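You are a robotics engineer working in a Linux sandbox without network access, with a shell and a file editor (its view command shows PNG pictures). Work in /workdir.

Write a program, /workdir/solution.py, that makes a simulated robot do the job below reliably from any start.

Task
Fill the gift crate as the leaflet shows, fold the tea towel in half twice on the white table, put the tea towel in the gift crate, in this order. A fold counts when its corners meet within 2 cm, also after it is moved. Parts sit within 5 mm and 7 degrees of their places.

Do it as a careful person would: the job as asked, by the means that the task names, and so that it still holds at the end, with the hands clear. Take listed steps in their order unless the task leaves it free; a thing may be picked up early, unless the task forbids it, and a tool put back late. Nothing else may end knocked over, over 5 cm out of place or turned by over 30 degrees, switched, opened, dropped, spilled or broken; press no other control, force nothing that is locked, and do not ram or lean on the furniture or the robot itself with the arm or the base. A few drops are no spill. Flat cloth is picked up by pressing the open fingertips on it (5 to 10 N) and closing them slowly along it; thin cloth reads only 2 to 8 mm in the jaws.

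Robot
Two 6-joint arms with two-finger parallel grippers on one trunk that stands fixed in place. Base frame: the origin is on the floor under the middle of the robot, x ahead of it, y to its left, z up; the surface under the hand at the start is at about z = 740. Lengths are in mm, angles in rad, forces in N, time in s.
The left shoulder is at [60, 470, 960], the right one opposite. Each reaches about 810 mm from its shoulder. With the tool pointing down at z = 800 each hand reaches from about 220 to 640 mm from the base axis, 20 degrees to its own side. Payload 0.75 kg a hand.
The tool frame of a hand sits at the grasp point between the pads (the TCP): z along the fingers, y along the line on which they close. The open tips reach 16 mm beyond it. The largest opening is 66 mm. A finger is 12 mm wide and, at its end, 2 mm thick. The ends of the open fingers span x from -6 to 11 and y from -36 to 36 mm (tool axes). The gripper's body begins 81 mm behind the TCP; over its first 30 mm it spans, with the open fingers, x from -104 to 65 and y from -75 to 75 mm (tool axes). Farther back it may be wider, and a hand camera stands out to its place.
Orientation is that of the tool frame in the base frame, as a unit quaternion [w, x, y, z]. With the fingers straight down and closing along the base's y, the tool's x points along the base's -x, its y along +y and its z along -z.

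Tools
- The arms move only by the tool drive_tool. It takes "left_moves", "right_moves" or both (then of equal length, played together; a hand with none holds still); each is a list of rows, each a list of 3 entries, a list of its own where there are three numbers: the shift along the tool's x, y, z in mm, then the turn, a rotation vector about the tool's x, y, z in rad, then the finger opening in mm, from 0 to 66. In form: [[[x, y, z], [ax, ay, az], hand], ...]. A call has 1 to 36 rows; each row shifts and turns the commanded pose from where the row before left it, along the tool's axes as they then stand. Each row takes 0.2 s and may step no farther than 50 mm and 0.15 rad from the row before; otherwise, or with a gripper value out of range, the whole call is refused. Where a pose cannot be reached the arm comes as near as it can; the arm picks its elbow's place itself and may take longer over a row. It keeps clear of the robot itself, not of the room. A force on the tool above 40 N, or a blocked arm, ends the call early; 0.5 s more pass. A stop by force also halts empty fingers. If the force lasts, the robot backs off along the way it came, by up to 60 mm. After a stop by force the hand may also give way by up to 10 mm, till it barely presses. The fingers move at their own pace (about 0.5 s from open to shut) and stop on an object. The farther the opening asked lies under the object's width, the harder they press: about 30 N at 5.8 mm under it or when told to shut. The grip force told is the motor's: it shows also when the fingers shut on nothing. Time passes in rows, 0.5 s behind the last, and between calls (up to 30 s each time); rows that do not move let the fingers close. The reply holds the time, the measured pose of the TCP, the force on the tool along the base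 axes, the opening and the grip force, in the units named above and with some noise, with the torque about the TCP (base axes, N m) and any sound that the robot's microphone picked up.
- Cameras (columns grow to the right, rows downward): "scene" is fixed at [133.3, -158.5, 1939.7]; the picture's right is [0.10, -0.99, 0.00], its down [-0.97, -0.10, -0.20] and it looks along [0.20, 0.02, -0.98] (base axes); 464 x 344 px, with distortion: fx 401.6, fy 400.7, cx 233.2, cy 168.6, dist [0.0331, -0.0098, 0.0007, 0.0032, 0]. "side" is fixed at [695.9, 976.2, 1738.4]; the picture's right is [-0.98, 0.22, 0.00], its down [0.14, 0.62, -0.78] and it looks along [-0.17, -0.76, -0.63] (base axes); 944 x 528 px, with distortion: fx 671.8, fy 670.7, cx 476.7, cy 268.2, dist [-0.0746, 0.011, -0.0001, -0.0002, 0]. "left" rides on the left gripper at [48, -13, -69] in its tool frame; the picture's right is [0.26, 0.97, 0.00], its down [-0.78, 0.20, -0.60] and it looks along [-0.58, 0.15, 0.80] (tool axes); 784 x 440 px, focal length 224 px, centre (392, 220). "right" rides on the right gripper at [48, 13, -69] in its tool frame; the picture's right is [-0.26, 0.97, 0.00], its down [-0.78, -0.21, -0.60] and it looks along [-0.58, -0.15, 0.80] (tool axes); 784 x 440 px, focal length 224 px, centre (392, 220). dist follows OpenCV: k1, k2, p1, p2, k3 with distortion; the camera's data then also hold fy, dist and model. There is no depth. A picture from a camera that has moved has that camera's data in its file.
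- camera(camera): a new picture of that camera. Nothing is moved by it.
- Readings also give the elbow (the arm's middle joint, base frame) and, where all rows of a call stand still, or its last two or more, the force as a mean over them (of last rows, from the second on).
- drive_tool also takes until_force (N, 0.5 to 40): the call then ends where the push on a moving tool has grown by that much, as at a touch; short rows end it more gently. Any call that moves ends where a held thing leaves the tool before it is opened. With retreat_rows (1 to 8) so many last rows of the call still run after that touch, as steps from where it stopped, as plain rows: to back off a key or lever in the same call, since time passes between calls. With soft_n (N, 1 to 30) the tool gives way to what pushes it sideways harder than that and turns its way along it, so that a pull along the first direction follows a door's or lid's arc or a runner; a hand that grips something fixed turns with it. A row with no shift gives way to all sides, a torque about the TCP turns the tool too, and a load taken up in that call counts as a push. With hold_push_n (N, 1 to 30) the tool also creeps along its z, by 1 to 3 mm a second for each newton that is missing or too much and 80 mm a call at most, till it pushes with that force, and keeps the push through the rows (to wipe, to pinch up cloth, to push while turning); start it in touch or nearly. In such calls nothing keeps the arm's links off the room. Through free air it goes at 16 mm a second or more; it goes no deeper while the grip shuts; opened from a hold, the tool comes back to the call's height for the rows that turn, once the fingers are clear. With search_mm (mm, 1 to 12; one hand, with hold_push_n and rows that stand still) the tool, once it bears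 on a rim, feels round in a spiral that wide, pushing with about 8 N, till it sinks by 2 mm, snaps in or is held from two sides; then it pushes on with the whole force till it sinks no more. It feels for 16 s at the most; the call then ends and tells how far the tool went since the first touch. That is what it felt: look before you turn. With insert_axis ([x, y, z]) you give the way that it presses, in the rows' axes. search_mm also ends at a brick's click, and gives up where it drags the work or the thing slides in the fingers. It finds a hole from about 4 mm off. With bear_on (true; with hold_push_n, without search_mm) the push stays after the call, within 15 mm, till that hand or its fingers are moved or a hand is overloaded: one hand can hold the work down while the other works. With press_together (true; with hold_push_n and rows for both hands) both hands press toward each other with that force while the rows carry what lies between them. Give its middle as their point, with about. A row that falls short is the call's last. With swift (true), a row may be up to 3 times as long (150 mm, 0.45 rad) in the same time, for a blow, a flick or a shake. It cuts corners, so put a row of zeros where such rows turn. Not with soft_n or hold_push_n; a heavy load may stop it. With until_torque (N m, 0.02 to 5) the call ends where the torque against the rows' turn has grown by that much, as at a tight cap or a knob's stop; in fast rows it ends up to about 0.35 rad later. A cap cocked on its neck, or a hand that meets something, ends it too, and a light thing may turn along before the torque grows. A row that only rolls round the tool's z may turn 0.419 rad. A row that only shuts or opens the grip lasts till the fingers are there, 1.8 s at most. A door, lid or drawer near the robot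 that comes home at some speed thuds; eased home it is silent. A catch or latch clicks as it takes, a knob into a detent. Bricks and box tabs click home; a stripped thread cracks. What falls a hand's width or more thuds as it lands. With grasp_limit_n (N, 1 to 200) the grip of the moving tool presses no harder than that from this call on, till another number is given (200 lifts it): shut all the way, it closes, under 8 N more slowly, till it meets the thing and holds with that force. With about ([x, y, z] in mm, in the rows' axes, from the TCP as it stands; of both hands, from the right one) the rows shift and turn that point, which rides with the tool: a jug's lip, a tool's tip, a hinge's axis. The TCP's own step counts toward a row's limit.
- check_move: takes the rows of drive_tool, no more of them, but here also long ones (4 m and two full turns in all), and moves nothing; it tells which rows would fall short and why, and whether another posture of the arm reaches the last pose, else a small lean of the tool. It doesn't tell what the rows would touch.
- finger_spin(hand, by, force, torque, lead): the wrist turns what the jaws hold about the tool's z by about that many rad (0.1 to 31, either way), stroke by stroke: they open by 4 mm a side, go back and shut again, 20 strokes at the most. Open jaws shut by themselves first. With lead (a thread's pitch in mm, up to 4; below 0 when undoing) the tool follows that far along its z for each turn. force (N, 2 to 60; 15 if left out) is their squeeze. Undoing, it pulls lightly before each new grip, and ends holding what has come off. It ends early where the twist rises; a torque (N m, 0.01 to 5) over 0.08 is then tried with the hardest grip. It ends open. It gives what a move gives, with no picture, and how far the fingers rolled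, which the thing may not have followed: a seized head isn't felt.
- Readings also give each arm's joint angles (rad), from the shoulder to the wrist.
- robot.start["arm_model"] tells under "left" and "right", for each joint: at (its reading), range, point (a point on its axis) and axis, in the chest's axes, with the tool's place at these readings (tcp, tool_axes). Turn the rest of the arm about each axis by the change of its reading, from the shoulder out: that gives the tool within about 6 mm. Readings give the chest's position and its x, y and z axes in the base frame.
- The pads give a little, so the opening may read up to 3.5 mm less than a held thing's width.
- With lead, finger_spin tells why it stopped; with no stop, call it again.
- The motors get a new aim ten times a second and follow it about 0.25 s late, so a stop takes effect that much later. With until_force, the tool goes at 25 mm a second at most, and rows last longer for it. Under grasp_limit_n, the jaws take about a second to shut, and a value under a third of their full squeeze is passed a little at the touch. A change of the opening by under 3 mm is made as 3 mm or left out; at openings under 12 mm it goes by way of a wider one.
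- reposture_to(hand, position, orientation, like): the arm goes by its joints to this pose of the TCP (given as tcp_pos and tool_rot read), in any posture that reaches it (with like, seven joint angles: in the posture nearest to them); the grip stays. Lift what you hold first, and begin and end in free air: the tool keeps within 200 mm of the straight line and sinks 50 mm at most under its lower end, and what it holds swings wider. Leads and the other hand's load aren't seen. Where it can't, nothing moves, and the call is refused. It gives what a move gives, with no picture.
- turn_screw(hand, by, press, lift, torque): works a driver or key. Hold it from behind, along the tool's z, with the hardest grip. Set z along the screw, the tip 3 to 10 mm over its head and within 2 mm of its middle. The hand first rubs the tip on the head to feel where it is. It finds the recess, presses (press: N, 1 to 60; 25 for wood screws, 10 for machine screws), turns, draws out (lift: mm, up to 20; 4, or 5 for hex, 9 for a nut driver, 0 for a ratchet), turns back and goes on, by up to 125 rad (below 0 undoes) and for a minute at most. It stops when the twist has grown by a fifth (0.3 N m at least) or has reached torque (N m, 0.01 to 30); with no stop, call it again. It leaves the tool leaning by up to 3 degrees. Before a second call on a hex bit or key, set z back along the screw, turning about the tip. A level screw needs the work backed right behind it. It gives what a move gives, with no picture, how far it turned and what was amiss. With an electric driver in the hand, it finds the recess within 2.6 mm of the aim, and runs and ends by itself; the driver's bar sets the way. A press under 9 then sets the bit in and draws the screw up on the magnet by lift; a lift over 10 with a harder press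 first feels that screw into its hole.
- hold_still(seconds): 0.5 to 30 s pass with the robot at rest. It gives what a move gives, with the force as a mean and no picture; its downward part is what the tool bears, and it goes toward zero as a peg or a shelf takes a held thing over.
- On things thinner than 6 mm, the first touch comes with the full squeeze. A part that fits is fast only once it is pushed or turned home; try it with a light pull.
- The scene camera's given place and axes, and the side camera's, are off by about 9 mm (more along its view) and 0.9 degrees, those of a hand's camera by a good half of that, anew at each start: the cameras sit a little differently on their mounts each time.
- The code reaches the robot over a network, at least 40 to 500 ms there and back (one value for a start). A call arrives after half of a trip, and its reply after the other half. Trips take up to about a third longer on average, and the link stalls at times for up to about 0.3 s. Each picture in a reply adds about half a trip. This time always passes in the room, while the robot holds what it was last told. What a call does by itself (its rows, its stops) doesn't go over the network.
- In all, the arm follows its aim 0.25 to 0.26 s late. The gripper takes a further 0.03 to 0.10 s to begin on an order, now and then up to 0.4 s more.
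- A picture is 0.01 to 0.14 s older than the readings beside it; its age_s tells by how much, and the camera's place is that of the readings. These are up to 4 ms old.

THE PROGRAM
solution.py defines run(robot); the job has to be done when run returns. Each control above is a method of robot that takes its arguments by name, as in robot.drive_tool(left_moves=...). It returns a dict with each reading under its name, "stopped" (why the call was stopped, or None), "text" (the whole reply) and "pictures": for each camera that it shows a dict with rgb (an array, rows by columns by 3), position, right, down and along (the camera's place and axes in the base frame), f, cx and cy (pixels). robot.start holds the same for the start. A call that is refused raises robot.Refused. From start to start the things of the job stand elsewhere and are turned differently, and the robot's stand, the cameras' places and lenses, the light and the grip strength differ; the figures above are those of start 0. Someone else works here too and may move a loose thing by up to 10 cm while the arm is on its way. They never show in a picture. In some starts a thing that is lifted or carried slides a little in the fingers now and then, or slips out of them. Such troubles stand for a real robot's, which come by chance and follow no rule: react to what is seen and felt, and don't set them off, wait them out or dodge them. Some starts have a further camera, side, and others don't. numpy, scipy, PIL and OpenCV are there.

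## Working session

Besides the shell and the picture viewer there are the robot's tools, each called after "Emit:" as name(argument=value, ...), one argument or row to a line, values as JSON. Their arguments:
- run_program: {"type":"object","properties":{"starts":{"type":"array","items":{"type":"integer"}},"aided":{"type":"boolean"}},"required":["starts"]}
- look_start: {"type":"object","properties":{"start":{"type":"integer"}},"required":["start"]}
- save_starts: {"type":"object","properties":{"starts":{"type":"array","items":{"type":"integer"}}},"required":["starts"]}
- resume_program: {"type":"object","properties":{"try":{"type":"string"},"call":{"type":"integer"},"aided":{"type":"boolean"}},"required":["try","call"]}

Start 0 reads:
time_s: 0.0
left_tcp_pos: [351.2, 17.8, 954.2]
left_tool_rot: [-0.004, 0.003, 1.0, 0.008]
left_force: [0.0, 0.8, -0.5]
left_moment: [-0.02, 0.01, 0.01]
left_width: 66.0
left_grasp_force: 0.1
left_joint angles: [0.998, 0.714, 0.0, 0.836, 0.0, 1.611, 0.993]
left_elbow: [191.0, 267.1, 1148.1]
right_tcp_pos: [292.1, -363.8, 1022.7]
right_tool_rot: [-0.005, -0.001, 1.0, -0.003]
right_force: [0.0, 0.4, 0.7]
right_moment: [0.0, 0.04, -0.02]
right_width: 66.0
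right_grasp_force: 0.1
right_joint angles: [0.429, -0.325, 0.0, 2.033, 0.0, 1.447, 0.428]
right_elbow: [24.0, -486.2, 1262.9]
chest position: [0.0, -0.0, 960.1]
chest axes: [[1.0, 0.0, 0.0], [0.0, 1.0, 0.0], [0.0, 0.0, 1.0]]
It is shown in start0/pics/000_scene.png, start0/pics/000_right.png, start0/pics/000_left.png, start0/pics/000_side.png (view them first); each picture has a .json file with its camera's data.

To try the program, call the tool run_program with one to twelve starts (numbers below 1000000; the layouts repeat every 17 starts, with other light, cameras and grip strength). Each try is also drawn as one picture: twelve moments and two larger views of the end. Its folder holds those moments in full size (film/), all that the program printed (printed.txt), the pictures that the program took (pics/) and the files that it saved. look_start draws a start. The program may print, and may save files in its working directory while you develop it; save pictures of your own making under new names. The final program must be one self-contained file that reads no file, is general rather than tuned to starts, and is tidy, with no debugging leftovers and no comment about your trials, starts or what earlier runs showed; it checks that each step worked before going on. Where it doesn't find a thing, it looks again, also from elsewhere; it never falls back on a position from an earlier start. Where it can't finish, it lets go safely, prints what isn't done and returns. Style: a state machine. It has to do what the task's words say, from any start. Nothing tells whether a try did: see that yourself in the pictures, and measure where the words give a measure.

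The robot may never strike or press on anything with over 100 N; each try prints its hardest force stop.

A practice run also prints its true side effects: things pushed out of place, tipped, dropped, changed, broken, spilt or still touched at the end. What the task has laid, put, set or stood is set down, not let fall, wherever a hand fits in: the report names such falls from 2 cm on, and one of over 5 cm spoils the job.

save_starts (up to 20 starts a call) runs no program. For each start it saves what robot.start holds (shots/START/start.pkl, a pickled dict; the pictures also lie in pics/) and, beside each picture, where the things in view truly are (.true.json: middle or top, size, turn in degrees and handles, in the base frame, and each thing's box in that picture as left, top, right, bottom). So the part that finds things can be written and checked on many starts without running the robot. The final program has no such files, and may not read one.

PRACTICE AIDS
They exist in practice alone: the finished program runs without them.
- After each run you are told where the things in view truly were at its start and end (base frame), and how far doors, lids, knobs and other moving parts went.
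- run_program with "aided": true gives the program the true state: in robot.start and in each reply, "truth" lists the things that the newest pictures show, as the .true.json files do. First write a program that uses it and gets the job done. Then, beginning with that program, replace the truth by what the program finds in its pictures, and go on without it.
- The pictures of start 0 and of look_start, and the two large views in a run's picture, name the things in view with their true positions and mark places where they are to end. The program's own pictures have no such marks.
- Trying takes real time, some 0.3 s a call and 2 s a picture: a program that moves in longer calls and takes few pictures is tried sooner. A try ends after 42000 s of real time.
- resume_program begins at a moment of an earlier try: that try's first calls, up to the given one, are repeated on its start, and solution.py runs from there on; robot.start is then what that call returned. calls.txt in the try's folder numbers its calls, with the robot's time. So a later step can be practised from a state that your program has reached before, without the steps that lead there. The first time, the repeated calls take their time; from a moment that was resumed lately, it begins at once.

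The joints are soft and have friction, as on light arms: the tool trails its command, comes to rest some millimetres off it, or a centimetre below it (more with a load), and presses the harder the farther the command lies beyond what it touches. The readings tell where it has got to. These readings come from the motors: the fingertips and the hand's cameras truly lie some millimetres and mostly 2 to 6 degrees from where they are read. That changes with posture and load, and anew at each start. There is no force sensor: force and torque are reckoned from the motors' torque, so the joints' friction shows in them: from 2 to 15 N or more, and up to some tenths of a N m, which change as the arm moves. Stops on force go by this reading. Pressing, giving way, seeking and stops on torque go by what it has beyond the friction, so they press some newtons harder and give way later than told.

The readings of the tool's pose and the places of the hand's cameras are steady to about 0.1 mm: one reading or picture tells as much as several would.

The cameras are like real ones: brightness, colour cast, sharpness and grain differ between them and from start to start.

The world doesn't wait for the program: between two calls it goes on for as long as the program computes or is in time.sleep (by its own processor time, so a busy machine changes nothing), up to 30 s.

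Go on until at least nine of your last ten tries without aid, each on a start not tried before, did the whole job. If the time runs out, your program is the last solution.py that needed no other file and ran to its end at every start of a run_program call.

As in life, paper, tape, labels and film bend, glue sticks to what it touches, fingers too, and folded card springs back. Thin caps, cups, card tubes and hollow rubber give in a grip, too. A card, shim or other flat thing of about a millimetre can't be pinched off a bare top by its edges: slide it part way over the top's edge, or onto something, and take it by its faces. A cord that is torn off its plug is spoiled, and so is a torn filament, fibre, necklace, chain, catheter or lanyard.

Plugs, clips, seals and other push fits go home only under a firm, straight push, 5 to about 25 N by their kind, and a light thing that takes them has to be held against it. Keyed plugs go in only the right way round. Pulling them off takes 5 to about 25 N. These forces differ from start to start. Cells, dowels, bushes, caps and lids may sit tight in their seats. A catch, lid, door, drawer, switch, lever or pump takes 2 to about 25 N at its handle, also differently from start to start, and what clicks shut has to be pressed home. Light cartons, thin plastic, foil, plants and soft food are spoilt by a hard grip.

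```bash
cd /workdir && ls -laR . | head -50 && for f in start0/pics/*.json; do echo $f; cat $f; echo; done; python3 -V; python3 -c "import cv2,numpy,scipy;print(cv2.__version__,numpy.__version__,scipy.__version__)"; nproc; free -g
```

```text
.:
total 16
drwxr-xr-x  4 agent agent 4096 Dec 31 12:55 .
drwxr-xr-x 22 root  root  4096 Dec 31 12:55 ..
drwxr-xr-x  2 agent agent 4096 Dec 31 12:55 pics
drwxr-xr-x  3 agent agent 4096 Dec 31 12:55 start0

./pics:
total 8
drwxr-xr-x 2 agent agent 4096 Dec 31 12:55 .
drwxr-xr-x 4 agent agent 4096 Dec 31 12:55 ..

./start0:
total 12
drwxr-xr-x 3 agent agent 4096 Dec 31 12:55 .
drwxr-xr-x 4 agent agent 4096 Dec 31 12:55 ..
drwxr-xr-x 2 agent agent 4096 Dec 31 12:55 pics

./start0/pics:
total 1880
drwxr-xr-x 2 agent agent   4096 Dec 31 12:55 .
drwxr-xr-x 3 agent agent   4096 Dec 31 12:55 ..
-rw-r--r-- 1 agent agent    193 Jan  1  1970 000_left.json
-rw-r--r-- 1 agent agent 476667 Jan  1  1970 000_left.png
-rw-r--r-- 1 agent agent    197 Jan  1  1970 000_right.json
-rw-r--r-- 1 agent agent 515014 Jan  1  1970 000_right.png
-rw-r--r-- 1 agent agent    273 Jan  1  1970 000_scene.json
-rw-r--r-- 1 agent agent 225304 Jan  1  1970 000_scene.png
-rw-r--r-- 1 agent agent    274 Jan  1  1970 000_side.json
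-rw-r--r-- 1 agent agent 672238 Jan  1  1970 000_side.png
start0/pics/000_left.json
{"position": [302.9, 4.2, 1022.2], "right": [-0.2504, 0.968, 0.0189], "down": [0.7827, 0.1909, 0.5925], "along": [0.5699, 0.1632, -0.8053], "f": 224.0, "cx": 392.0, "cy": 220.0, "age_s": 0.051}
start0/pics/000_right.json
{"position": [245.7, -351.0, 1092.0], "right": [0.2547, 0.967, -0.0074], "down": [0.782, -0.2015, 0.5898], "along": [0.5689, -0.1559, -0.8075], "f": 224.0, "cx": 392.0, "cy": 220.0, "age_s": 0.032}
start0/pics/000_scene.json
{"position": [133.3, -158.5, 1939.7], "right": [0.1049, -0.9945, 0.0], "down": [-0.975, -0.1029, -0.197], "along": [0.1959, 0.0207, -0.9804], "f": 401.6, "cx": 233.2, "cy": 168.6, "fy": 400.7, "dist": [0.0331, -0.0098, 0.0007, 0.0032, 0], "model": "radial", "age_s": 0.029}
start0/pics/000_side.json
{"position": [695.9, 976.2, 1738.4], "right": [-0.9752, 0.2215, 0.0], "down": [0.1398, 0.6154, -0.7758], "along": [-0.1718, -0.7565, -0.631], "f": 671.8, "cx": 476.7, "cy": 268.2, "fy": 670.7, "dist": [-0.0746, 0.011, -0.0001, -0.0002, 0], "model": "radial", "age_s": 0.033}
Python 3.13.15
4.12.0 2.3.5 1.16.1
2
               total        used        free      shared  buff/cache   available
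Mem:               3           0           3           0           0           3
Swap:              0           0           0
```

View /workdir/start0/pics/000_scene.png

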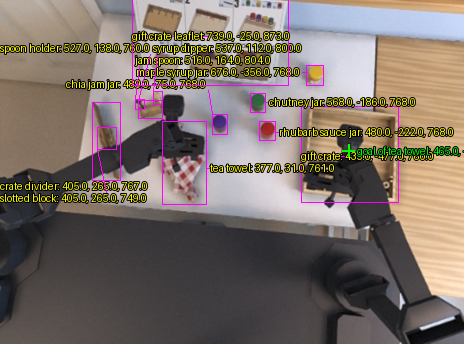

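View /workdir/start0/pics/000_right.png

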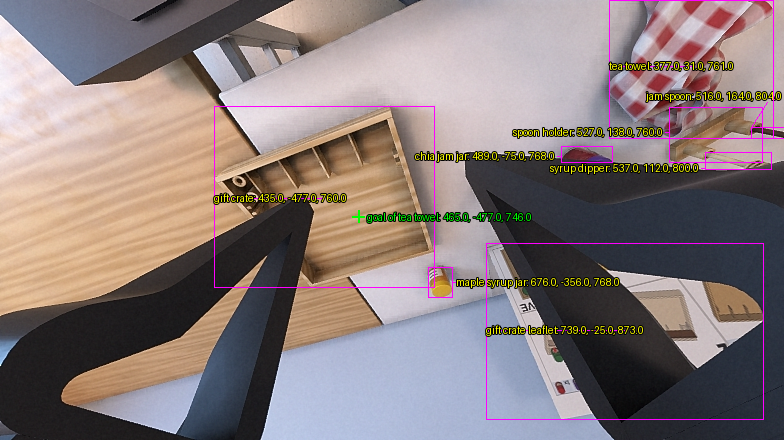

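View /workdir/start0/pics/000_left.png

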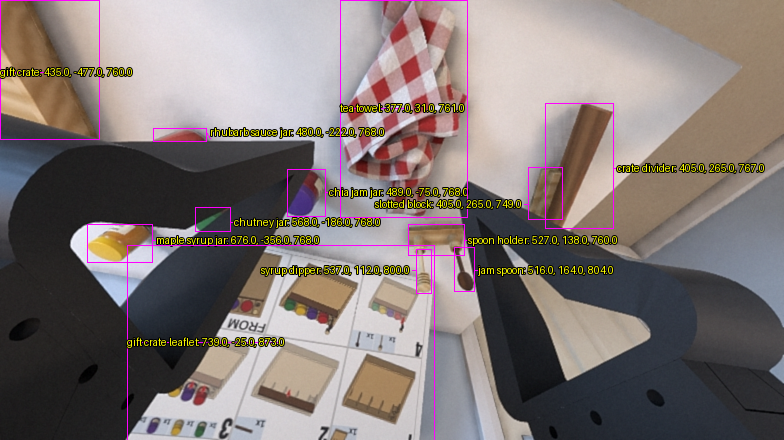

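View /workdir/start0/pics/000_side.png

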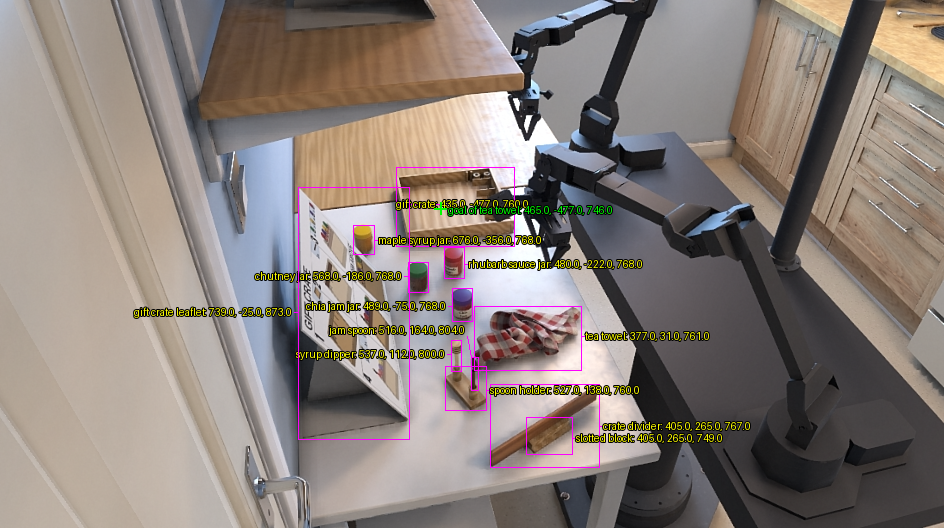

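Emit:
save_starts(
  starts=[0,1,2,3,4,5,6,7,8,9,10,11,12,13,14,15,16,17,18,19],
)

```text
shots/0: start.pkl, pics/000_scene.true.json, pics/000_right.true.json, pics/000_left.true.json, pics/000_side.true.json
shots/1: start.pkl, pics/000_scene.true.json, pics/000_right.true.json, pics/000_left.true.json, pics/000_side.true.json
shots/2: start.pkl, pics/000_scene.true.json, pics/000_right.true.json, pics/000_left.true.json, pics/000_side.true.json
shots/3: start.pkl, pics/000_scene.true.json, pics/000_right.true.json, pics/000_left.true.json, pics/000_side.true.json
shots/4: start.pkl, pics/000_scene.true.json, pics/000_right.true.json, pics/000_left.true.json, pics/000_side.true.json
shots/5: start.pkl, pics/000_scene.true.json, pics/000_right.true.json, pics/000_left.true.json, pics/000_side.true.json
shots/6: start.pkl, pics/000_scene.true.json, pics/000_right.true.json, pics/000_left.true.json, pics/000_side.true.json
shots/7: start.pkl, pics/000_scene.true.json, pics/000_right.true.json, pics/000_left.true.json, pics/000_side.true.json
shots/8: start.pkl, pics/000_scene.true.json, pics/000_right.true.json, pics/000_left.true.json, pics/000_side.true.json
shots/9: start.pkl, pics/000_scene.true.json, pics/000_right.true.json, pics/000_left.true.json, pics/000_side.true.json
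shots/10: start.pkl, pics/000_scene.true.json, pics/000_right.true.json, pics/000_left.true.json, pics/000_side.true.json
shots/11: start.pkl, pics/000_scene.true.json, pics/000_right.true.json, pics/000_left.true.json, pics/000_side.true.json
shots/12: start.pkl, pics/000_scene.true.json, pics/000_right.true.json, pics/000_left.true.json, pics/000_side.true.json
shots/13: start.pkl, pics/000_scene.true.json, pics/000_right.true.json, pics/000_left.true.json, pics/000_side.true.json
shots/14: start.pkl, pics/000_scene.true.json, pics/000_right.true.json, pics/000_left.true.json, pics/000_side.true.json
shots/15: start.pkl, pics/000_scene.true.json, pics/000_right.true.json, pics/000_left.true.json, pics/000_side.true.json
shots/16: start.pkl, pics/000_scene.true.json, pics/000_right.true.json, pics/000_left.true.json, pics/000_side.true.json
shots/17: start.pkl, pics/000_scene.true.json, pics/000_right.true.json, pics/000_left.true.json, pics/000_side.true.json
shots/18: start.pkl, pics/000_scene.true.json, pics/000_right.true.json, pics/000_left.true.json, pics/000_side.true.json
shots/19: start.pkl, pics/000_scene.true.json, pics/000_right.true.json, pics/000_left.true.json, pics/000_side.true.json
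```

```bash
cd /workdir && ls shots/0/pics; cat shots/0/pics/000_scene.true.json; echo; python3 -c "
import pickle
s=pickle.load(open('shots/0/start.pkl','rb'))
for k,v in s.items():
    if k=='pictures':
        for c,p in v.items(): print(c,{a:(b.shape if a=='rgb' else b) for a,b in p.items()})
    else: print(k,repr(v))
"
```

```text
000_left.json
000_left.png
000_left.true.json
000_right.json
000_right.png
000_right.true.json
000_scene.json
000_scene.png
000_scene.true.json
000_side.json
000_side.png
000_side.true.json
{"time_s": 0.0, "things": [{"name": "gift crate", "centre": [435.0, -477.0, 760.0], "size": [266.0, 266.0, 40.0], "yaw": 89.0, "tilt": 0, "foot_top_z": [740.0, 780.0], "box": [301, 106, 398, 202]}, {"name": "crate divider", "centre": [405.0, 265.0, 767.0], "size": [248.0, 6.0, 42.0], "yaw": -156.0, "tilt": 0, "foot_top_z": [746.0, 788.0], "box": [92, 102, 120, 180]}, {"name": "rhubarb sauce jar", "centre": [480.0, -222.0, 768.0], "size": [45.0, 45.0, 57.0], "yaw": 139.0, "tilt": 0, "foot_top_z": [740.0, 797.0], "box": [259, 121, 275, 140]}, {"name": "chia jam jar", "centre": [489.0, -75.0, 768.0], "size": [45.0, 45.0, 57.0], "yaw": 174.0, "tilt": 0, "foot_top_z": [740.0, 797.0], "box": [212, 114, 227, 134]}, {"name": "maple syrup jar", "centre": [676.0, -356.0, 768.0], "size": [45.0, 45.0, 57.0], "yaw": -68.0, "tilt": 0, "foot_top_z": [740.0, 797.0], "box": [306, 65, 323, 85]}, {"name": "chutney jar", "centre": [568.0, -186.0, 768.0], "size": [45.0, 45.0, 57.0], "yaw": 53.0, "tilt": 0, "foot_top_z": [740.0, 797.0], "box": [250, 93, 265, 112]}, {"name": "jam spoon", "centre": [516.0, 164.0, 804.0], "size": [21.0, 7.0, 104.0], "yaw": -68.0, "tilt": 0, "foot_top_z": [752.0, 856.0], "box": [135, 99, 144, 109]}, {"name": "syrup dipper", "centre": [537.0,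 112.0, 800.0], "size": [19.0, 19.0, 97.0], "yaw": -68.0, "tilt": 0, "foot_top_z": [752.0, 849.0], "box": [153, 91, 162, 104]}, {"name": "tea towel", "centre": [377.0, 31.0, 761.0], "corners": [[270.0, 46.0, 748.0], [241.0, -18.0, 741.0], [440.0, -16.0, 774.0], [485.0, 92.0, 754.0]], "top_z": 800.0, "own_corners": [[489.0, 39.0, 741.0], [388.0, 41.0, 741.0], [265.0, -34.0, 741.0], [336.0, 56.0, 791.0]], "lies_open": 0.18, "box": [162, 121, 206, 204]}, {"name": "white table", "top": [530.0, -100.0, 740.0], "size": [890.0, 620.0], "yaw": 90.0}, {"name": "gift crate", "top": [465.0, -477.0, 746.0], "size": [246.0, 186.0], "yaw": -91.0}, {"name": "spoon holder", "centre": [527.0, 138.0, 760.0], "size": [90.0, 36.0, 40.0], "yaw": -68.0, "tilt": 0, "foot_top_z": [740.0, 780.0], "box": [138, 100, 162, 118]}, {"name": "slotted block", "centre": [405.0, 265.0, 749.0], "size": [44.0, 90.0, 18.0], "yaw": -66.0, "tilt": 0, "foot_top_z": [740.0, 758.0], "box": [97, 127, 116, 149]}, {"name": "gift crate leaflet", "centre": [739.0, -25.0, 873.0], "size": [420.0, 193.0, 265.0], "yaw": -90.0, "tilt": 0, "foot_top_z": [740.0, 1005.0], "box": [132, -8, 288, 85]}]}
stopped None
text 'time_s: 0.0\nleft_tcp_pos: [351.2, 17.8, 954.2]\nleft_tool_rot: [-0.004, 0.003, 1.0, 0.008]\nleft_force: [0.0, 0.8, -0.5]\nleft_moment: [-0.02, 0.01, 0.01]\nleft_width: 66.0\nleft_grasp_force: 0.1\nleft_joint angles: [0.998, 0.714, 0.0, 0.836, 0.0, 1.611, 0.993]\nleft_elbow: [191.0, 267.1, 1148.1]\nright_tcp_pos: [292.1, -363.8, 1022.7]\nright_tool_rot: [-0.005, -0.001, 1.0, -0.003]\nright_force: [0.0, 0.4, 0.7]\nright_moment: [0.0, 0.04, -0.02]\nright_width: 66.0\nright_grasp_force: 0.1\nright_joint angles: [0.429, -0.325, 0.0, 2.033, 0.0, 1.447, 0.428]\nright_elbow: [24.0, -486.2, 1262.9]\nchest position: [0.0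, -0.0, 960.1]\nchest axes: [[1.0, 0.0, 0.0], [0.0, 1.0, 0.0], [0.0, 0.0, 1.0]]'
time_s 0.0
left_tcp_pos [351.2, 17.8, 954.2]
left_tool_rot [-0.004, 0.003, 1.0, 0.008]
left_force [0.0, 0.8, -0.5]
left_moment [-0.02, 0.01, 0.01]
left_width 66.0
left_grasp_force 0.1
left_joint angles [0.998, 0.714, 0.0, 0.836, 0.0, 1.611, 0.993]
left_elbow [191.0, 267.1, 1148.1]
right_tcp_pos [292.1, -363.8, 1022.7]
right_tool_rot [-0.005, -0.001, 1.0, -0.003]
right_force [0.0, 0.4, 0.7]
right_moment [0.0, 0.04, -0.02]
right_width 66.0
right_grasp_force 0.1
right_joint angles [0.429, -0.325, 0.0, 2.033, 0.0, 1.447, 0.428]
right_elbow [24.0, -486.2, 1262.9]
chest position [0.0, -0.0, 960.1]
chest axes [[1.0, 0.0, 0.0], [0.0, 1.0, 0.0], [0.0, 0.0, 1.0]]
scene {'position': array([ 133.3, -158.5, 1939.7]), 'right': array([ 0.1049, -0.9945,  0.    ]), 'down': array([-0.975 , -0.1029, -0.197 ]), 'along': array([ 0.1959,  0.0207, -0.9804]), 'f': 401.6, 'cx': 233.2, 'cy': 168.6, 'fy': 400.7, 'dist': array([ 0.0331, -0.0098,  0.0007,  0.0032,  0.    ]), 'model': 'radial', 'age_s': 0.029, 'rgb': (344, 464, 3)}
right {'position': array([ 245.7, -351. , 1092. ]), 'right': array([ 0.2547,  0.967 , -0.0074]), 'down': array([ 0.782 , -0.2015,  0.5898]), 'along': array([ 0.5689, -0.1559, -0.8075]), 'f': 224.0, 'cx': 392.0, 'cy': 220.0, 'age_s': 0.032, 'rgb': (440, 784, 3)}
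left {'position': array([ 302.9,    4.2, 1022.2]), 'right': array([-0.2504,  0.968 ,  0.0189]), 'down': array([0.7827, 0.1909, 0.5925]), 'along': array([ 0.5699,  0.1632, -0.8053]), 'f': 224.0, 'cx': 392.0, 'cy': 220.0, 'age_s': 0.051, 'rgb': (440, 784, 3)}
side {'position': array([ 695.9,  976.2, 1738.4]), 'right': array([-0.9752,  0.2215,  0.    ]), 'down': array([ 0.1398,  0.6154, -0.7758]), 'along': array([-0.1718, -0.7565, -0.631 ]), 'f': 671.8, 'cx': 476.7, 'cy': 268.2, 'fy': 670.7, 'dist': array([-0.0746,  0.011 , -0.0001, -0.0002,  0.    ]), 'model': 'radial', 'age_s': 0.033, 'rgb': (528, 944, 3)}
arm_model {'left': {'at': [0.99885, 0.71436, 0.0, 0.83566, -0.00017, 1.61076, 0.99239], 'range': [[-3.05433, 3.05433], [-1.81514, 1.22173], [0.0, 0.0], [0.03491, 3.10669], [-3.05433, 3.05433], [-1.8326, 2.19911], [-3.05433, 3.05433]], 'point': [[60.0, 470.0, -48.1], [60.0, 470.0, 0.0], [60.0, 470.0, 0.0], [190.7, 266.9, 187.6], [299.0, 98.8, 191.8], [353.1, 14.7, 193.8], [352.0, 16.4, 89.1]], 'axis': [[0.0, 0.0, -1.0], [0.8409, 0.5412, 0.0], [0.0, 0.0, 0.0], [0.8409, 0.5412, 0.0], [-0.5411, 0.8407, -0.0207], [0.8409, 0.5412, 0.0002], [0.0102, -0.0162, 0.9998]], 'slides': [False, False, False, False, False, False, False], 'tcp': [351.1, 17.9, -5.9], 'tool_axes': [[-0.9999, 0.0055, 0.0095], [0.0057, 0.9999, 0.0162], [-0.0094, 0.0162, -0.9998]]}, 'right': {'at': [0.43022, -0.32533, 0.0, 2.03261, -0.00087, 1.44653, 0.42778], 'range': [[-3.05433, 3.05433], [-1.81514, 1.22173], [0.0, 0.0], [0.03491, 3.10669], [-3.05433, 3.05433], [-1.8326, 2.19911], [-3.05433, 3.05433]], 'point': [[60.0, -470.0, -48.0], [60.0, -470.0, 0.0], [60.0, -470.0, 0.0], [24.2, -486.4, 303.3], [204.2, -403.8, 276.1], [294.3, -362.5, 262.5], [293.1, -363.1, 157.7]], 'axis': [[0.0, 0.0, 1.0], [-0.4171, 0.9089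, 0.0], [0.0, 0.0, 0.0], [-0.4171, 0.9089, 0.0], [0.9004, 0.4132, -0.1361], [-0.4172, 0.9088, -0.0009], [-0.0108, -0.0059, -0.9999]], 'slides': [False, False, False, False, False, False, False], 'tcp': [292.2, -363.7, 62.7], 'tool_axes': [[-0.9999, -0.0016, 0.01], [-0.0017, 1.0, -0.0059], [-0.01, -0.0059, -0.9999]]}}
```

```bash
cd /workdir && mkdir -p tmp && cat > lib0.py <<'E'
import pickle, json, glob, numpy as np, cv2
def load(s):
    st=pickle.load(open(f'shots/{s}/start.pkl','rb'))
    th={}
    for f in sorted(glob.glob(f'shots/{s}/pics/*.true.json')):
        for t in json.load(open(f))['things']:
            th[t['name']+('_top' if 'top' in t else '')]=t
    return st,th
def save(n,im): cv2.imwrite(n,np.ascontiguousarray(im[...,::-1]) if im.ndim==3 else im)
def grid(ims,nc):
    h=max(i.shape[0] for i in ims);w=max(i.shape[1] for i in ims)
    nr=(len(ims)+nc-1)//nc
    o=np.zeros((h*nr,w*nc,3),np.uint8)
    for k,i in enumerate(ims):
        if i.ndim==2: i=np.dstack([i]*3)
        o[k//nc*h:k//nc*h+i.shape[0],k%nc*w:k%nc*w+i.shape[1]]=i
    return o
E
python3 -c "
from lib0 import *
for s in range(20):
    st,th=load(s)
    print('---',s,list(st['pictures']),st['left_tcp_pos'],st['right_tcp_pos'],st['chest position'],st['pictures']['scene']['position'],st['pictures']['scene']['f'],st['pictures']['scene']['rgb'].shape,st['pictures']['left']['f'],st['pictures']['left']['rgb'].shape)
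    for n,t in th.items():
        if n=='tea towel': print('  ',n,t['centre'],t['top_z'],t['lies_open'])
        else: print('  ',n,t.get('centre',t.get('top')),t['size'],t['yaw'])
"
```

```text
--- 0 ['scene', 'right', 'left', 'side'] [351.2, 17.8, 954.2] [292.1, -363.8, 1022.7] [0.0, -0.0, 960.1] [ 133.3 -158.5 1939.7] 401.6 (344, 464, 3) 224.0 (440, 784, 3)
   gift crate [435.0, -477.0, 760.0] [266.0, 266.0, 40.0] 89.0
   crate divider [405.0, 265.0, 767.0] [248.0, 6.0, 42.0] -156.0
   rhubarb sauce jar [480.0, -222.0, 768.0] [45.0, 45.0, 57.0] 139.0
   chia jam jar [489.0, -75.0, 768.0] [45.0, 45.0, 57.0] 174.0
   maple syrup jar [676.0, -356.0, 768.0] [45.0, 45.0, 57.0] -68.0
   chutney jar [568.0, -186.0, 768.0] [45.0, 45.0, 57.0] 53.0
   jam spoon [516.0, 164.0, 804.0] [21.0, 7.0, 104.0] -68.0
   syrup dipper [537.0, 112.0, 800.0] [19.0, 19.0, 97.0] -68.0
   tea towel [377.0, 31.0, 761.0] 800.0 0.18
   white table_top [530.0, -100.0, 740.0] [890.0, 620.0] 90.0
   gift crate_top [465.0, -477.0, 746.0] [246.0, 186.0] -91.0
   spoon holder [527.0, 138.0, 760.0] [90.0, 36.0, 40.0] -68.0
   slotted block [405.0, 265.0, 749.0] [44.0, 90.0, 18.0] -66.0
   gift crate leaflet [739.0, -25.0, 873.0] [420.0, 193.0, 265.0] -90.0
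--- 1 ['scene', 'right', 'left', 'side'] [278.2, 76.6, 1068.3] [368.0, -197.2, 1031.0] [0.1, -0.2, 960.0] [ 314.6  250.8 1970.6] 319.0 (344, 464, 3) 224.0 (440, 784, 3)
   gift crate [430.0, -234.0, 760.0] [266.0, 266.0, 40.0] -93.0
   crate divider [412.0, 342.0, 767.0] [248.0, 6.0, 42.0] 147.0
   rhubarb sauce jar [650.0, -194.0, 768.0] [45.0, 45.0, 57.0] 50.0
   chia jam jar [554.0, 76.0, 768.0] [45.0, 45.0, 57.0] -130.0
   maple syrup jar [668.0, -302.0, 768.0] [45.0, 45.0, 57.0] 9.0
   chutney jar [508.0, -41.0, 768.0] [45.0, 45.0, 57.0] -11.0
   jam spoon [599.0, 355.0, 804.0] [21.0, 7.0, 104.0] -104.0
   syrup dipper [585.0, 300.0, 800.0] [19.0, 19.0, 97.0] -104.0
   tea towel [451.0, 190.0, 760.0] 802.0 0.18
   white table_top [580.0, 50.0, 740.0] [890.0, 620.0] 90.0
   gift crate_top [400.0, -232.0, 746.0] [246.0, 186.0] 87.0
   slotted block [412.0, 342.0, 749.0] [44.0, 90.0, 18.0] -123.0
--- 2 ['scene', 'right', 'left', 'side'] [285.8, 38.7, 1073.7] [342.3, -239.0, 1076.8] [0.1, 0.1, 960.1] [ 317.7 -225.9 1975.5] 381.7 (344, 464, 3) 224.0 (440, 784, 3)
   gift crate [435.0, -332.0, 760.0] [266.0, 266.0, 40.0] -92.0
   crate divider [410.0, 299.0, 767.0] [248.0, 6.0, 42.0] 166.0
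   rhubarb sauce jar [612.0, -161.0, 768.0] [45.0, 45.0, 57.0] -90.0
   chia jam jar [381.0, -137.0, 768.0] [45.0, 45.0, 57.0] 86.0
   maple syrup jar [727.0, -328.0, 768.0] [45.0, 45.0, 57.0] -139.0
   chutney jar [628.0, -305.0, 768.0] [45.0, 45.0, 57.0] 34.0
   jam spoon [595.0, 250.0, 804.0] [21.0, 7.0, 104.0] -78.0
   syrup dipper [607.0, 195.0, 800.0] [19.0, 19.0, 97.0] -78.0
   tea towel [454.0, 45.0, 759.0] 802.0 0.2
   white table_top [580.0, -50.0, 740.0] [890.0, 620.0] 90.0
   gift crate_top [405.0, -331.0, 746.0] [246.0, 186.0] 88.0
   slotted block [410.0, 299.0, 749.0] [44.0, 90.0, 18.0] -104.0
--- 3 ['scene', 'right', 'left', 'side'] [337.6, 102.8, 1037.7] [366.6, -199.6, 1001.6] [0.1, -0.1, 959.9] [ 370.4 -225.  1939.2] 327.4 (344, 464, 3) 224.0 (440, 784, 3)
   gift crate [482.0, -356.0, 760.0] [266.0, 266.0, 40.0] -179.0
   crate divider [405.0, 380.0, 767.0] [248.0, 6.0, 42.0] -158.0
   rhubarb sauce jar [506.0, -117.0, 768.0] [45.0, 45.0, 57.0] 51.0
   chia jam jar [358.0, -37.0, 768.0] [45.0, 45.0, 57.0] -5.0
   maple syrup jar [689.0, -253.0, 768.0] [45.0, 45.0, 57.0] -65.0
   chutney jar [554.0, 69.0, 768.0] [45.0, 45.0, 57.0] 144.0
   jam spoon [693.0, 426.0, 804.0] [21.0, 7.0, 104.0] -64.0
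   syrup dipper [717.0, 376.0, 800.0] [19.0, 19.0, 97.0] -64.0
   tea towel [418.0, 170.0, 759.0] 801.0 0.19
   white table_top [580.0, 50.0, 740.0] [890.0, 620.0] 90.0
   gift crate_top [482.0, -325.0, 746.0] [246.0, 186.0] 1.0
   slotted block [405.0, 380.0, 749.0] [44.0, 90.0, 18.0] -68.0
--- 4 ['scene', 'right', 'left', 'side'] [284.5, 48.9, 1065.4] [390.5, -245.8, 991.1] [-0.0, -0.1, 960.0] [ 322.5   66.7 1994.2] 365.3 (344, 464, 3) 224.0 (440, 784, 3)
   gift crate [423.0, -270.0, 760.0] [266.0, 266.0, 40.0] 93.0
   crate divider [379.0, 354.0, 767.0] [248.0, 6.0, 42.0] -173.0
   rhubarb sauce jar [657.0, -268.0, 768.0] [45.0, 45.0, 57.0] 170.0
   chia jam jar [476.0, 32.0, 768.0] [45.0, 45.0, 57.0] 152.0
   maple syrup jar [675.0, -358.0, 768.0] [45.0, 45.0, 57.0] -171.0
   chutney jar [425.0, -54.0, 768.0] [45.0, 45.0, 57.0] -148.0
   jam spoon [593.0, 372.0, 804.0] [21.0, 7.0, 104.0] -85.0
   syrup dipper [598.0, 316.0, 800.0] [19.0, 19.0, 97.0] -85.0
   tea towel [384.0, 94.0, 760.0] 806.0 0.2
   white table_top [530.0, 0.0, 740.0] [890.0, 620.0] 90.0
   gift crate_top [453.0, -268.0, 746.0] [246.0, 186.0] -87.0
--- 5 ['scene', 'right', 'left', 'side'] [337.5, 102.5, 1012.0] [398.3, -294.6, 977.9] [0.1, -0.2, 959.8] [ 337.2   56.4 1996.4] 343.7 (344, 464, 3) 224.0 (440, 784, 3)
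   gift crate [410.0, -189.0, 760.0] [266.0, 266.0, 40.0] -174.0
   crate divider [413.0, 340.0, 767.0] [248.0, 6.0, 42.0] 161.0
   rhubarb sauce jar [644.0, -204.0, 768.0] [45.0, 45.0, 57.0] -77.0
   chia jam jar [721.0, -287.0, 768.0] [45.0, 45.0, 57.0] 22.0
   maple syrup jar [610.0, -401.0, 768.0] [45.0, 45.0, 57.0] -83.0
   chutney jar [584.0, 21.0, 768.0] [45.0, 45.0, 57.0] -155.0
   jam spoon [602.0, 280.0, 804.0] [21.0, 7.0, 104.0] -116.0
   syrup dipper [578.0, 229.0, 800.0] [19.0, 19.0, 97.0] -116.0
   tea towel [422.0, 99.0, 762.0] 804.0 0.17
   white table_top [530.0, 0.0, 740.0] [890.0, 620.0] 90.0
   gift crate_top [407.0, -159.0, 746.0] [246.0, 186.0] 6.0
   slotted block [413.0, 340.0, 749.0] [44.0, 90.0, 18.0] -109.0
   spoon holder [590.0, 254.0, 760.0] [90.0, 36.0, 40.0] -116.0
   gift crate leaflet [739.0, 75.0, 873.0] [420.0, 193.0, 265.0] -90.0
--- 6 ['scene', 'right', 'left', 'side'] [339.5, 96.1, 1043.1] [315.7, -157.2, 1040.1] [0.1, -0.0, 960.0] [  33.1  277.5 2251.8] 437.9 (344, 464, 3) 224.0 (440, 784, 3)
   gift crate [618.0, -385.0, 760.0] [266.0, 266.0, 40.0] -56.0
   crate divider [406.0, 348.0, 767.0] [248.0, 6.0, 42.0] 161.0
   rhubarb sauce jar [390.0, -142.0, 768.0] [45.0, 45.0, 57.0] -9.0
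   chia jam jar [606.0, 75.0, 768.0] [45.0, 45.0, 57.0] -43.0
   maple syrup jar [626.0, -142.0, 768.0] [45.0, 45.0, 57.0] -131.0
   chutney jar [513.0, -124.0, 768.0] [45.0, 45.0, 57.0] 68.0
   jam spoon [646.0, 442.0, 804.0] [21.0, 7.0, 104.0] -105.0
   syrup dipper [632.0, 388.0, 800.0] [19.0, 19.0, 97.0] -105.0
   tea towel [456.0, 157.0, 759.0] 807.0 0.19
   white table_top [580.0, 50.0, 740.0] [890.0, 620.0] 90.0
   gift crate_top [592.0, -402.0, 746.0] [246.0, 186.0] 124.0
   slotted block [406.0, 348.0, 749.0] [44.0, 90.0, 18.0] -109.0
--- 7 ['scene', 'right', 'left', 'side'] [339.8, 95.6, 1029.4] [354.0, -220.4, 993.3] [-0.1, -0.0, 959.9] [ 330.   102.5 1981.4] 330.7 (344, 464, 3) 224.0 (440, 784, 3)
   gift crate [444.0, -220.0, 760.0] [266.0, 266.0, 40.0] -6.0
   crate divider [461.0, 216.0, 767.0] [248.0, 6.0, 42.0] -171.0
   rhubarb sauce jar [719.0, -279.0, 768.0] [45.0, 45.0, 57.0] 163.0
   chia jam jar [432.0, -439.0, 768.0] [45.0, 45.0, 57.0] 117.0
   maple syrup jar [667.0, -420.0, 768.0] [45.0, 45.0, 57.0] 120.0
   chutney jar [631.0, -338.0, 768.0] [45.0, 45.0, 57.0] -93.0
   jam spoon [619.0, 352.0, 804.0] [21.0, 7.0, 104.0] -76.0
   syrup dipper [633.0, 298.0, 800.0] [19.0, 19.0, 97.0] -76.0
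   tea towel [434.0, 32.0, 760.0] 803.0 0.19
   white table_top [580.0, -50.0, 740.0] [890.0, 620.0] 90.0
   gift crate_top [440.0, -250.0, 746.0] [246.0, 186.0] 174.0
   slotted block [461.0, 216.0, 749.0] [44.0, 90.0, 18.0] -81.0
   gift crate leaflet [709.0, -4.0, 873.0] [420.0, 193.0, 265.0] -90.0
--- 8 ['scene', 'right', 'left', 'side'] [342.2, 83.3, 1007.4] [358.4, -213.7, 1055.2] [-0.2, -0.1, 959.9] [ 225.5 -222.1 1951.6] 385.5 (344, 464, 3) 224.0 (440, 784, 3)
   gift crate [439.0, -323.0, 760.0] [266.0, 266.0, 40.0] -102.0
   crate divider [429.0, 268.0, 767.0] [248.0, 6.0, 42.0] -168.0
   rhubarb sauce jar [585.0, -68.0, 768.0] [45.0, 45.0, 57.0] -98.0
   chia jam jar [735.0, -274.0, 768.0] [45.0, 45.0, 57.0] -9.0
   maple syrup jar [658.0, -400.0, 768.0] [45.0, 45.0, 57.0] -178.0
   chutney jar [446.0, -74.0, 768.0] [45.0, 45.0, 57.0] 105.0
   jam spoon [613.0, 380.0, 804.0] [21.0, 7.0, 104.0] -100.0
   syrup dipper [603.0, 325.0, 800.0] [19.0, 19.0, 97.0] -100.0
   tea towel [423.0, 112.0, 761.0] 807.0 0.19
   white table_top [530.0, 0.0, 740.0] [890.0, 620.0] 90.0
   gift crate_top [410.0, -317.0, 746.0] [246.0, 186.0] 78.0
   slotted block [429.0, 268.0, 749.0] [44.0, 90.0, 18.0] -78.0
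   gift crate leaflet [734.0, 36.0, 873.0] [420.0, 193.0, 265.0] -90.0
--- 9 ['scene', 'right', 'left', 'side'] [344.2, 74.6, 1006.6] [358.1, -289.2, 999.3] [-0.0, -0.0, 959.8] [ 327.5 -196.1 1962.9] 286.4 (344, 464, 3) 224.0 (440, 784, 3)
   gift crate [429.0, -357.0, 760.0] [266.0, 266.0, 40.0] 98.0
   crate divider [433.0, 318.0, 767.0] [248.0, 6.0, 42.0] 156.0
   rhubarb sauce jar [498.0, -66.0, 768.0] [45.0, 45.0, 57.0] 117.0
   chia jam jar [475.0, 9.0, 768.0] [45.0, 45.0, 57.0] 92.0
   maple syrup jar [684.0, -236.0, 768.0] [45.0, 45.0, 57.0] -93.0
   chutney jar [348.0, -92.0, 768.0] [45.0, 45.0, 57.0] 125.0
   jam spoon [580.0, 388.0, 804.0] [21.0, 7.0, 104.0] -90.0
   syrup dipper [580.0, 332.0, 800.0] [19.0, 19.0, 97.0] -90.0
   tea towel [370.0, 48.0, 760.0] 804.0 0.2
   white table_top [530.0, 0.0, 740.0] [890.0, 620.0] 90.0
   gift crate_top [459.0, -352.0, 746.0] [246.0, 186.0] -82.0
   slotted block [433.0, 318.0, 749.0] [44.0, 90.0, 18.0] -114.0
   gift crate leaflet [724.0, 132.0, 873.0] [420.0, 193.0, 265.0] -92.0
--- 10 ['scene', 'right', 'left', 'side'] [284.9, 46.4, 1077.8] [319.6, -269.1, 1079.2] [-0.1, 0.1, 959.9] [   8.6 -111.8 1891.5] 431.3 (344, 464, 3) 224.0 (440, 784, 3)
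   gift crate [416.0, -375.0, 760.0] [266.0, 266.0, 40.0] 85.0
   crate divider [442.0, 295.0, 767.0] [248.0, 6.0, 42.0] -146.0
   rhubarb sauce jar [467.0, -155.0, 768.0] [45.0, 45.0, 57.0] -81.0
   chia jam jar [671.0, -229.0, 768.0] [45.0, 45.0, 57.0] 155.0
   maple syrup jar [675.0, -331.0, 768.0] [45.0, 45.0, 57.0] 62.0
   chutney jar [493.0, -22.0, 768.0] [45.0, 45.0, 57.0] -121.0
   jam spoon [612.0, 395.0, 804.0] [21.0, 7.0, 104.0] -112.0
   syrup dipper [591.0, 343.0, 800.0] [19.0, 19.0, 97.0] -112.0
   tea towel [434.0, 98.0, 760.0] 803.0 0.2
   white table_top [530.0, 0.0, 740.0] [890.0, 620.0] 90.0
   gift crate_top [446.0, -378.0, 746.0] [246.0, 186.0] -95.0
   slotted block [442.0, 295.0, 749.0] [44.0, 90.0, 18.0] -56.0
--- 11 ['scene', 'right', 'left', 'side'] [358.0, 675.1, 990.5] [377.1, -246.3, 1009.5] [-0.1, -0.2, 960.0] [  47.2  252.1 1998.4] 386.0 (344, 464, 3) 224.0 (440, 784, 3)
   gift crate [416.0, -197.0, 760.0] [266.0, 266.0, 40.0] 88.0
   crate divider [433.0, 356.0, 767.0] [248.0, 6.0, 42.0] 173.0
   rhubarb sauce jar [614.0, -245.0, 768.0] [45.0, 45.0, 57.0] -117.0
   chia jam jar [710.0, -309.0, 768.0] [45.0, 45.0, 57.0] 8.0
   maple syrup jar [606.0, -352.0, 768.0] [45.0, 45.0, 57.0] -138.0
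   chutney jar [626.0, 107.0, 768.0] [45.0, 45.0, 57.0] -39.0
   jam spoon [628.0, 311.0, 804.0] [21.0, 7.0, 104.0] -89.0
   syrup dipper [629.0, 255.0, 800.0] [19.0, 19.0, 97.0] -89.0
   tea towel [423.0, 128.0, 759.0] 797.0 0.19
   white table_top [580.0, 0.0, 740.0] [890.0, 620.0] 90.0
   gift crate_top [446.0, -198.0, 746.0] [246.0, 186.0] -92.0
   slotted block [433.0, 356.0, 749.0] [44.0, 90.0, 18.0] -97.0
--- 12 ['scene', 'right', 'left', 'side'] [338.8, 97.3, 978.8] [386.7, -310.8, 1041.1] [0.1, 0.1, 960.2] [ 123.   177.4 1945.4] 333.4 (344, 464, 3) 224.0 (440, 784, 3)
   gift crate [420.0, -261.0, 760.0] [266.0, 266.0, 40.0] 86.0
   crate divider [370.0, 301.0, 767.0] [248.0, 6.0, 42.0] 155.0
   rhubarb sauce jar [669.0, -303.0, 768.0] [45.0, 45.0, 57.0] -103.0
   chia jam jar [493.0, -14.0, 768.0] [45.0, 45.0, 57.0] 96.0
   maple syrup jar [608.0, -375.0, 768.0] [45.0, 45.0, 57.0] -175.0
   chutney jar [667.0, -202.0, 768.0] [45.0, 45.0, 57.0] -43.0
   jam spoon [547.0, 313.0, 804.0] [21.0, 7.0, 104.0] -110.0
   syrup dipper [528.0, 260.0, 800.0] [19.0, 19.0, 97.0] -110.0
   tea towel [434.0, 88.0, 760.0] 801.0 0.19
   white table_top [530.0, 0.0, 740.0] [890.0, 620.0] 90.0
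   gift crate_top [450.0, -263.0, 746.0] [246.0, 186.0] -94.0
   slotted block [370.0, 301.0, 749.0] [44.0, 90.0, 18.0] -115.0
   spoon holder [538.0, 286.0, 760.0] [90.0, 36.0, 40.0] -110.0
   gift crate leaflet [707.0, 86.0, 873.0] [420.0, 193.0, 265.0] -92.0
--- 13 ['scene', 'right', 'left', 'side'] [366.2, 664.3, 1035.8] [420.3, -341.3, 1004.0] [-0.1, -0.2, 960.1] [ 180.8  181.5 2054.3] 371.1 (344, 464, 3) 224.0 (440, 784, 3)
   gift crate [393.0, -295.0, 760.0] [266.0, 266.0, 40.0] -89.0
   crate divider [424.0, 367.0, 767.0] [248.0, 6.0, 42.0] -159.0
   rhubarb sauce jar [538.0, -62.0, 768.0] [45.0, 45.0, 57.0] 179.0
   chia jam jar [479.0, 17.0, 768.0] [45.0, 45.0, 57.0] 3.0
   maple syrup jar [713.0, -369.0, 768.0] [45.0, 45.0, 57.0] 68.0
   chutney jar [739.0, -213.0, 768.0] [45.0, 45.0, 57.0] 16.0
   jam spoon [600.0, 311.0, 804.0] [21.0, 7.0, 104.0] -106.0
   syrup dipper [585.0, 257.0, 800.0] [19.0, 19.0, 97.0] -106.0
   tea towel [423.0, 82.0, 760.0] 806.0 0.19
   white table_top [530.0, 0.0, 740.0] [890.0, 620.0] 90.0
   gift crate_top [363.0, -295.0, 746.0] [246.0, 186.0] 91.0
   slotted block [424.0, 367.0, 749.0] [44.0, 90.0, 18.0] -69.0
--- 14 ['scene', 'right', 'left', 'side'] [285.6, 41.5, 1050.3] [398.5, -307.4, 1083.7] [0.0, 0.0, 960.0] [ 225.7  288.5 1917.3] 323.0 (344, 464, 3) 224.0 (440, 784, 3)
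   gift crate [438.0, -345.0, 760.0] [266.0, 266.0, 40.0] -91.0
   crate divider [473.0, 301.0, 767.0] [248.0, 6.0, 42.0] -146.0
   rhubarb sauce jar [656.0, -224.0, 768.0] [45.0, 45.0, 57.0] -133.0
   chia jam jar [421.0, -142.0, 768.0] [45.0, 45.0, 57.0] -42.0
   maple syrup jar [650.0, -388.0, 768.0] [45.0, 45.0, 57.0] 104.0
   chutney jar [541.0, -85.0, 768.0] [45.0, 45.0, 57.0] -63.0
   jam spoon [626.0, 259.0, 804.0] [21.0, 7.0, 104.0] -87.0
   syrup dipper [629.0, 203.0, 800.0] [19.0, 19.0, 97.0] -87.0
   tea towel [447.0, 62.0, 762.0] 796.0 0.18
   white table_top [580.0, -50.0, 740.0] [890.0, 620.0] 90.0
   gift crate_top [408.0, -344.0, 746.0] [246.0, 186.0] 89.0
   slotted block [473.0, 301.0, 749.0] [44.0, 90.0, 18.0] -56.0
--- 15 ['scene', 'right', 'left', 'side'] [391.4, 143.1, 978.2] [354.9, -219.0, 977.6] [0.1, 0.0, 959.9] [ 126.1 -107.8 1955.9] 438.5 (344, 464, 3) 224.0 (440, 784, 3)
   gift crate [460.0, -175.0, 760.0] [266.0, 266.0, 40.0] 10.0
   crate divider [419.0, 278.0, 767.0] [248.0, 6.0, 42.0] -168.0
   rhubarb sauce jar [474.0, -396.0, 768.0] [45.0, 45.0, 57.0] 84.0
   chia jam jar [582.0, 73.0, 768.0] [45.0, 45.0, 57.0] 22.0
   maple syrup jar [675.0, -240.0, 768.0] [45.0, 45.0, 57.0] 95.0
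   chutney jar [740.0, -330.0, 768.0] [45.0, 45.0, 57.0] 178.0
   jam spoon [625.0, 390.0, 804.0] [21.0, 7.0, 104.0] -74.0
   syrup dipper [640.0, 336.0, 800.0] [19.0, 19.0, 97.0] -74.0
   tea towel [382.0, 111.0, 760.0] 801.0 0.2
   white table_top [530.0, 0.0, 740.0] [890.0, 620.0] 90.0
   gift crate_top [465.0, -204.0, 746.0] [246.0, 186.0] -170.0
   slotted block [419.0, 278.0, 749.0] [44.0, 90.0, 18.0] -78.0
   gift crate leaflet [739.0, 69.0, 873.0] [420.0, 193.0, 265.0] -92.0
   spoon holder [632.0, 363.0, 760.0] [90.0, 36.0, 40.0] -74.0
--- 16 ['scene', 'right', 'left', 'side'] [351.0, 16.4, 953.4] [343.9, -236.8, 979.2] [0.1, 0.1, 959.9] [ 107.3  -62.9 1955.5] 353.2 (344, 464, 3) 224.0 (440, 784, 3)
   gift crate [399.0, -280.0, 760.0] [266.0, 266.0, 40.0] -91.0
   crate divider [413.0, 239.0, 767.0] [248.0, 6.0, 42.0] 169.0
   rhubarb sauce jar [678.0, -324.0, 768.0] [45.0, 45.0, 57.0] -147.0
   chia jam jar [488.0, -91.0, 768.0] [45.0, 45.0, 57.0] -76.0
   maple syrup jar [634.0, -453.0, 768.0] [45.0, 45.0, 57.0] 78.0
   chutney jar [558.0, 30.0, 768.0] [45.0, 45.0, 57.0] -152.0
   jam spoon [596.0, 303.0, 804.0] [21.0, 7.0, 104.0] -107.0
   syrup dipper [580.0, 249.0, 800.0] [19.0, 19.0, 97.0] -107.0
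   tea towel [389.0, 57.0, 763.0] 810.0 0.17
   white table_top [530.0, -50.0, 740.0] [890.0, 620.0] 90.0
   gift crate_top [368.0, -280.0, 746.0] [246.0, 186.0] 89.0
   slotted block [413.0, 239.0, 749.0] [44.0, 90.0, 18.0] -101.0
   gift crate leaflet [725.0, -51.0, 873.0] [420.0, 193.0, 265.0] -88.0
   spoon holder [588.0, 276.0, 760.0] [90.0, 36.0, 40.0] -107.0
--- 17 ['scene', 'right', 'left', 'side'] [402.9, 580.9, 946.3] [392.1, -386.7, 1036.9] [-0.0, 0.1, 959.9] [ 196.    43.8 2040.6] 346.8 (344, 464, 3) 224.0 (440, 784, 3)
   gift crate [435.0, -477.0, 760.0] [266.0, 266.0, 40.0] 89.0
   crate divider [405.0, 265.0, 767.0] [248.0, 6.0, 42.0] -156.0
   rhubarb sauce jar [480.0, -222.0, 768.0] [45.0, 45.0, 57.0] 139.0
   chia jam jar [489.0, -75.0, 768.0] [45.0, 45.0, 57.0] 174.0
   maple syrup jar [676.0, -356.0, 768.0] [45.0, 45.0, 57.0] -68.0
   chutney jar [568.0, -186.0, 768.0] [45.0, 45.0, 57.0] 53.0
   jam spoon [516.0, 164.0, 804.0] [21.0, 7.0, 104.0] -68.0
   syrup dipper [537.0, 112.0, 800.0] [19.0, 19.0, 97.0] -68.0
   tea towel [377.0, 31.0, 761.0] 800.0 0.18
   white table_top [530.0, -100.0, 740.0] [890.0, 620.0] 90.0
   gift crate_top [465.0, -477.0, 746.0] [246.0, 186.0] -91.0
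   slotted block [405.0, 265.0, 749.0] [44.0, 90.0, 18.0] -66.0
--- 18 ['scene', 'right', 'left', 'side'] [334.3, 112.8, 1025.2] [381.5, -167.5, 987.7] [-0.0, -0.0, 960.0] [ 183.5  341.6 1921.3] 319.8 (344, 464, 3) 224.0 (440, 784, 3)
   gift crate [430.0, -234.0, 760.0] [266.0, 266.0, 40.0] -93.0
   crate divider [413.0, 341.0, 767.0] [248.0, 6.0, 42.0] 147.0
   rhubarb sauce jar [650.0, -194.0, 768.0] [45.0, 45.0, 57.0] 50.0
   chia jam jar [554.0, 75.0, 768.0] [45.0, 45.0, 57.0] -130.0
   maple syrup jar [668.0, -302.0, 768.0] [45.0, 45.0, 57.0] 9.0
   chutney jar [508.0, -42.0, 768.0] [45.0, 45.0, 57.0] -11.0
   jam spoon [599.0, 354.0, 804.0] [21.0, 7.0, 104.0] -104.0
   syrup dipper [586.0, 300.0, 800.0] [19.0, 19.0, 97.0] -104.0
   tea towel [451.0, 190.0, 760.0] 802.0 0.18
   white table_top [580.0, 50.0, 740.0] [890.0, 620.0] 90.0
   gift crate_top [400.0, -233.0, 746.0] [246.0, 186.0] 87.0
   slotted block [413.0, 341.0, 749.0] [44.0, 90.0, 18.0] -123.0
   spoon holder [592.0, 327.0, 760.0] [90.0, 36.0, 40.0] -104.0
--- 19 ['scene', 'right', 'left', 'side'] [348.4, 50.6, 980.9] [333.3, -251.1, 1066.9] [0.2, 0.1, 959.8] [ 195.7  231.3 1927.7] 329.8 (344, 464, 3) 224.0 (440, 784, 3)
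   gift crate [435.0, -332.0, 760.0] [266.0, 266.0, 40.0] -92.0
   crate divider [410.0, 299.0, 767.0] [248.0, 6.0, 42.0] 166.0
   rhubarb sauce jar [612.0, -161.0, 768.0] [45.0, 45.0, 57.0] -90.0
   chia jam jar [381.0, -137.0, 768.0] [45.0, 45.0, 57.0] 86.0
   maple syrup jar [727.0, -328.0, 768.0] [45.0, 45.0, 57.0] -139.0
   chutney jar [628.0, -305.0, 768.0] [45.0, 45.0, 57.0] 34.0
   jam spoon [595.0, 250.0, 804.0] [21.0, 7.0, 104.0] -78.0
   syrup dipper [607.0, 195.0, 800.0] [19.0, 19.0, 97.0] -78.0
   tea towel [454.0, 45.0, 759.0] 802.0 0.2
   white table_top [580.0, -50.0, 740.0] [890.0, 620.0] 90.0
   gift crate_top [405.0, -331.0, 746.0] [246.0, 186.0] 88.0
   slotted block [410.0, 299.0, 749.0] [44.0, 90.0, 18.0] -104.0
   spoon holder [601.0, 223.0, 760.0] [90.0, 36.0, 40.0] -78.0
   gift crate leaflet [770.0, 111.0, 873.0] [420.0, 193.0, 265.0] -90.0
```

```bash
cd /workdir && python3 -c "
from lib0 import *
ims=[]
for s in range(18):
    st,th=load(s)
    im=st['pictures']['scene']['rgb'].copy()
    im=cv2.resize(im,None,fx=1.4,fy=1.4,interpolation=cv2.INTER_CUBIC)[:380]
    cv2.putText(im,str(s),(5,25),0,0.8,(255,255,0),2)
    ims.append(im)
save('tmp/a.png',grid(ims[:9],3));save('tmp/b.png',grid(ims[9:],3))
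"
```

```text
(no output)
```

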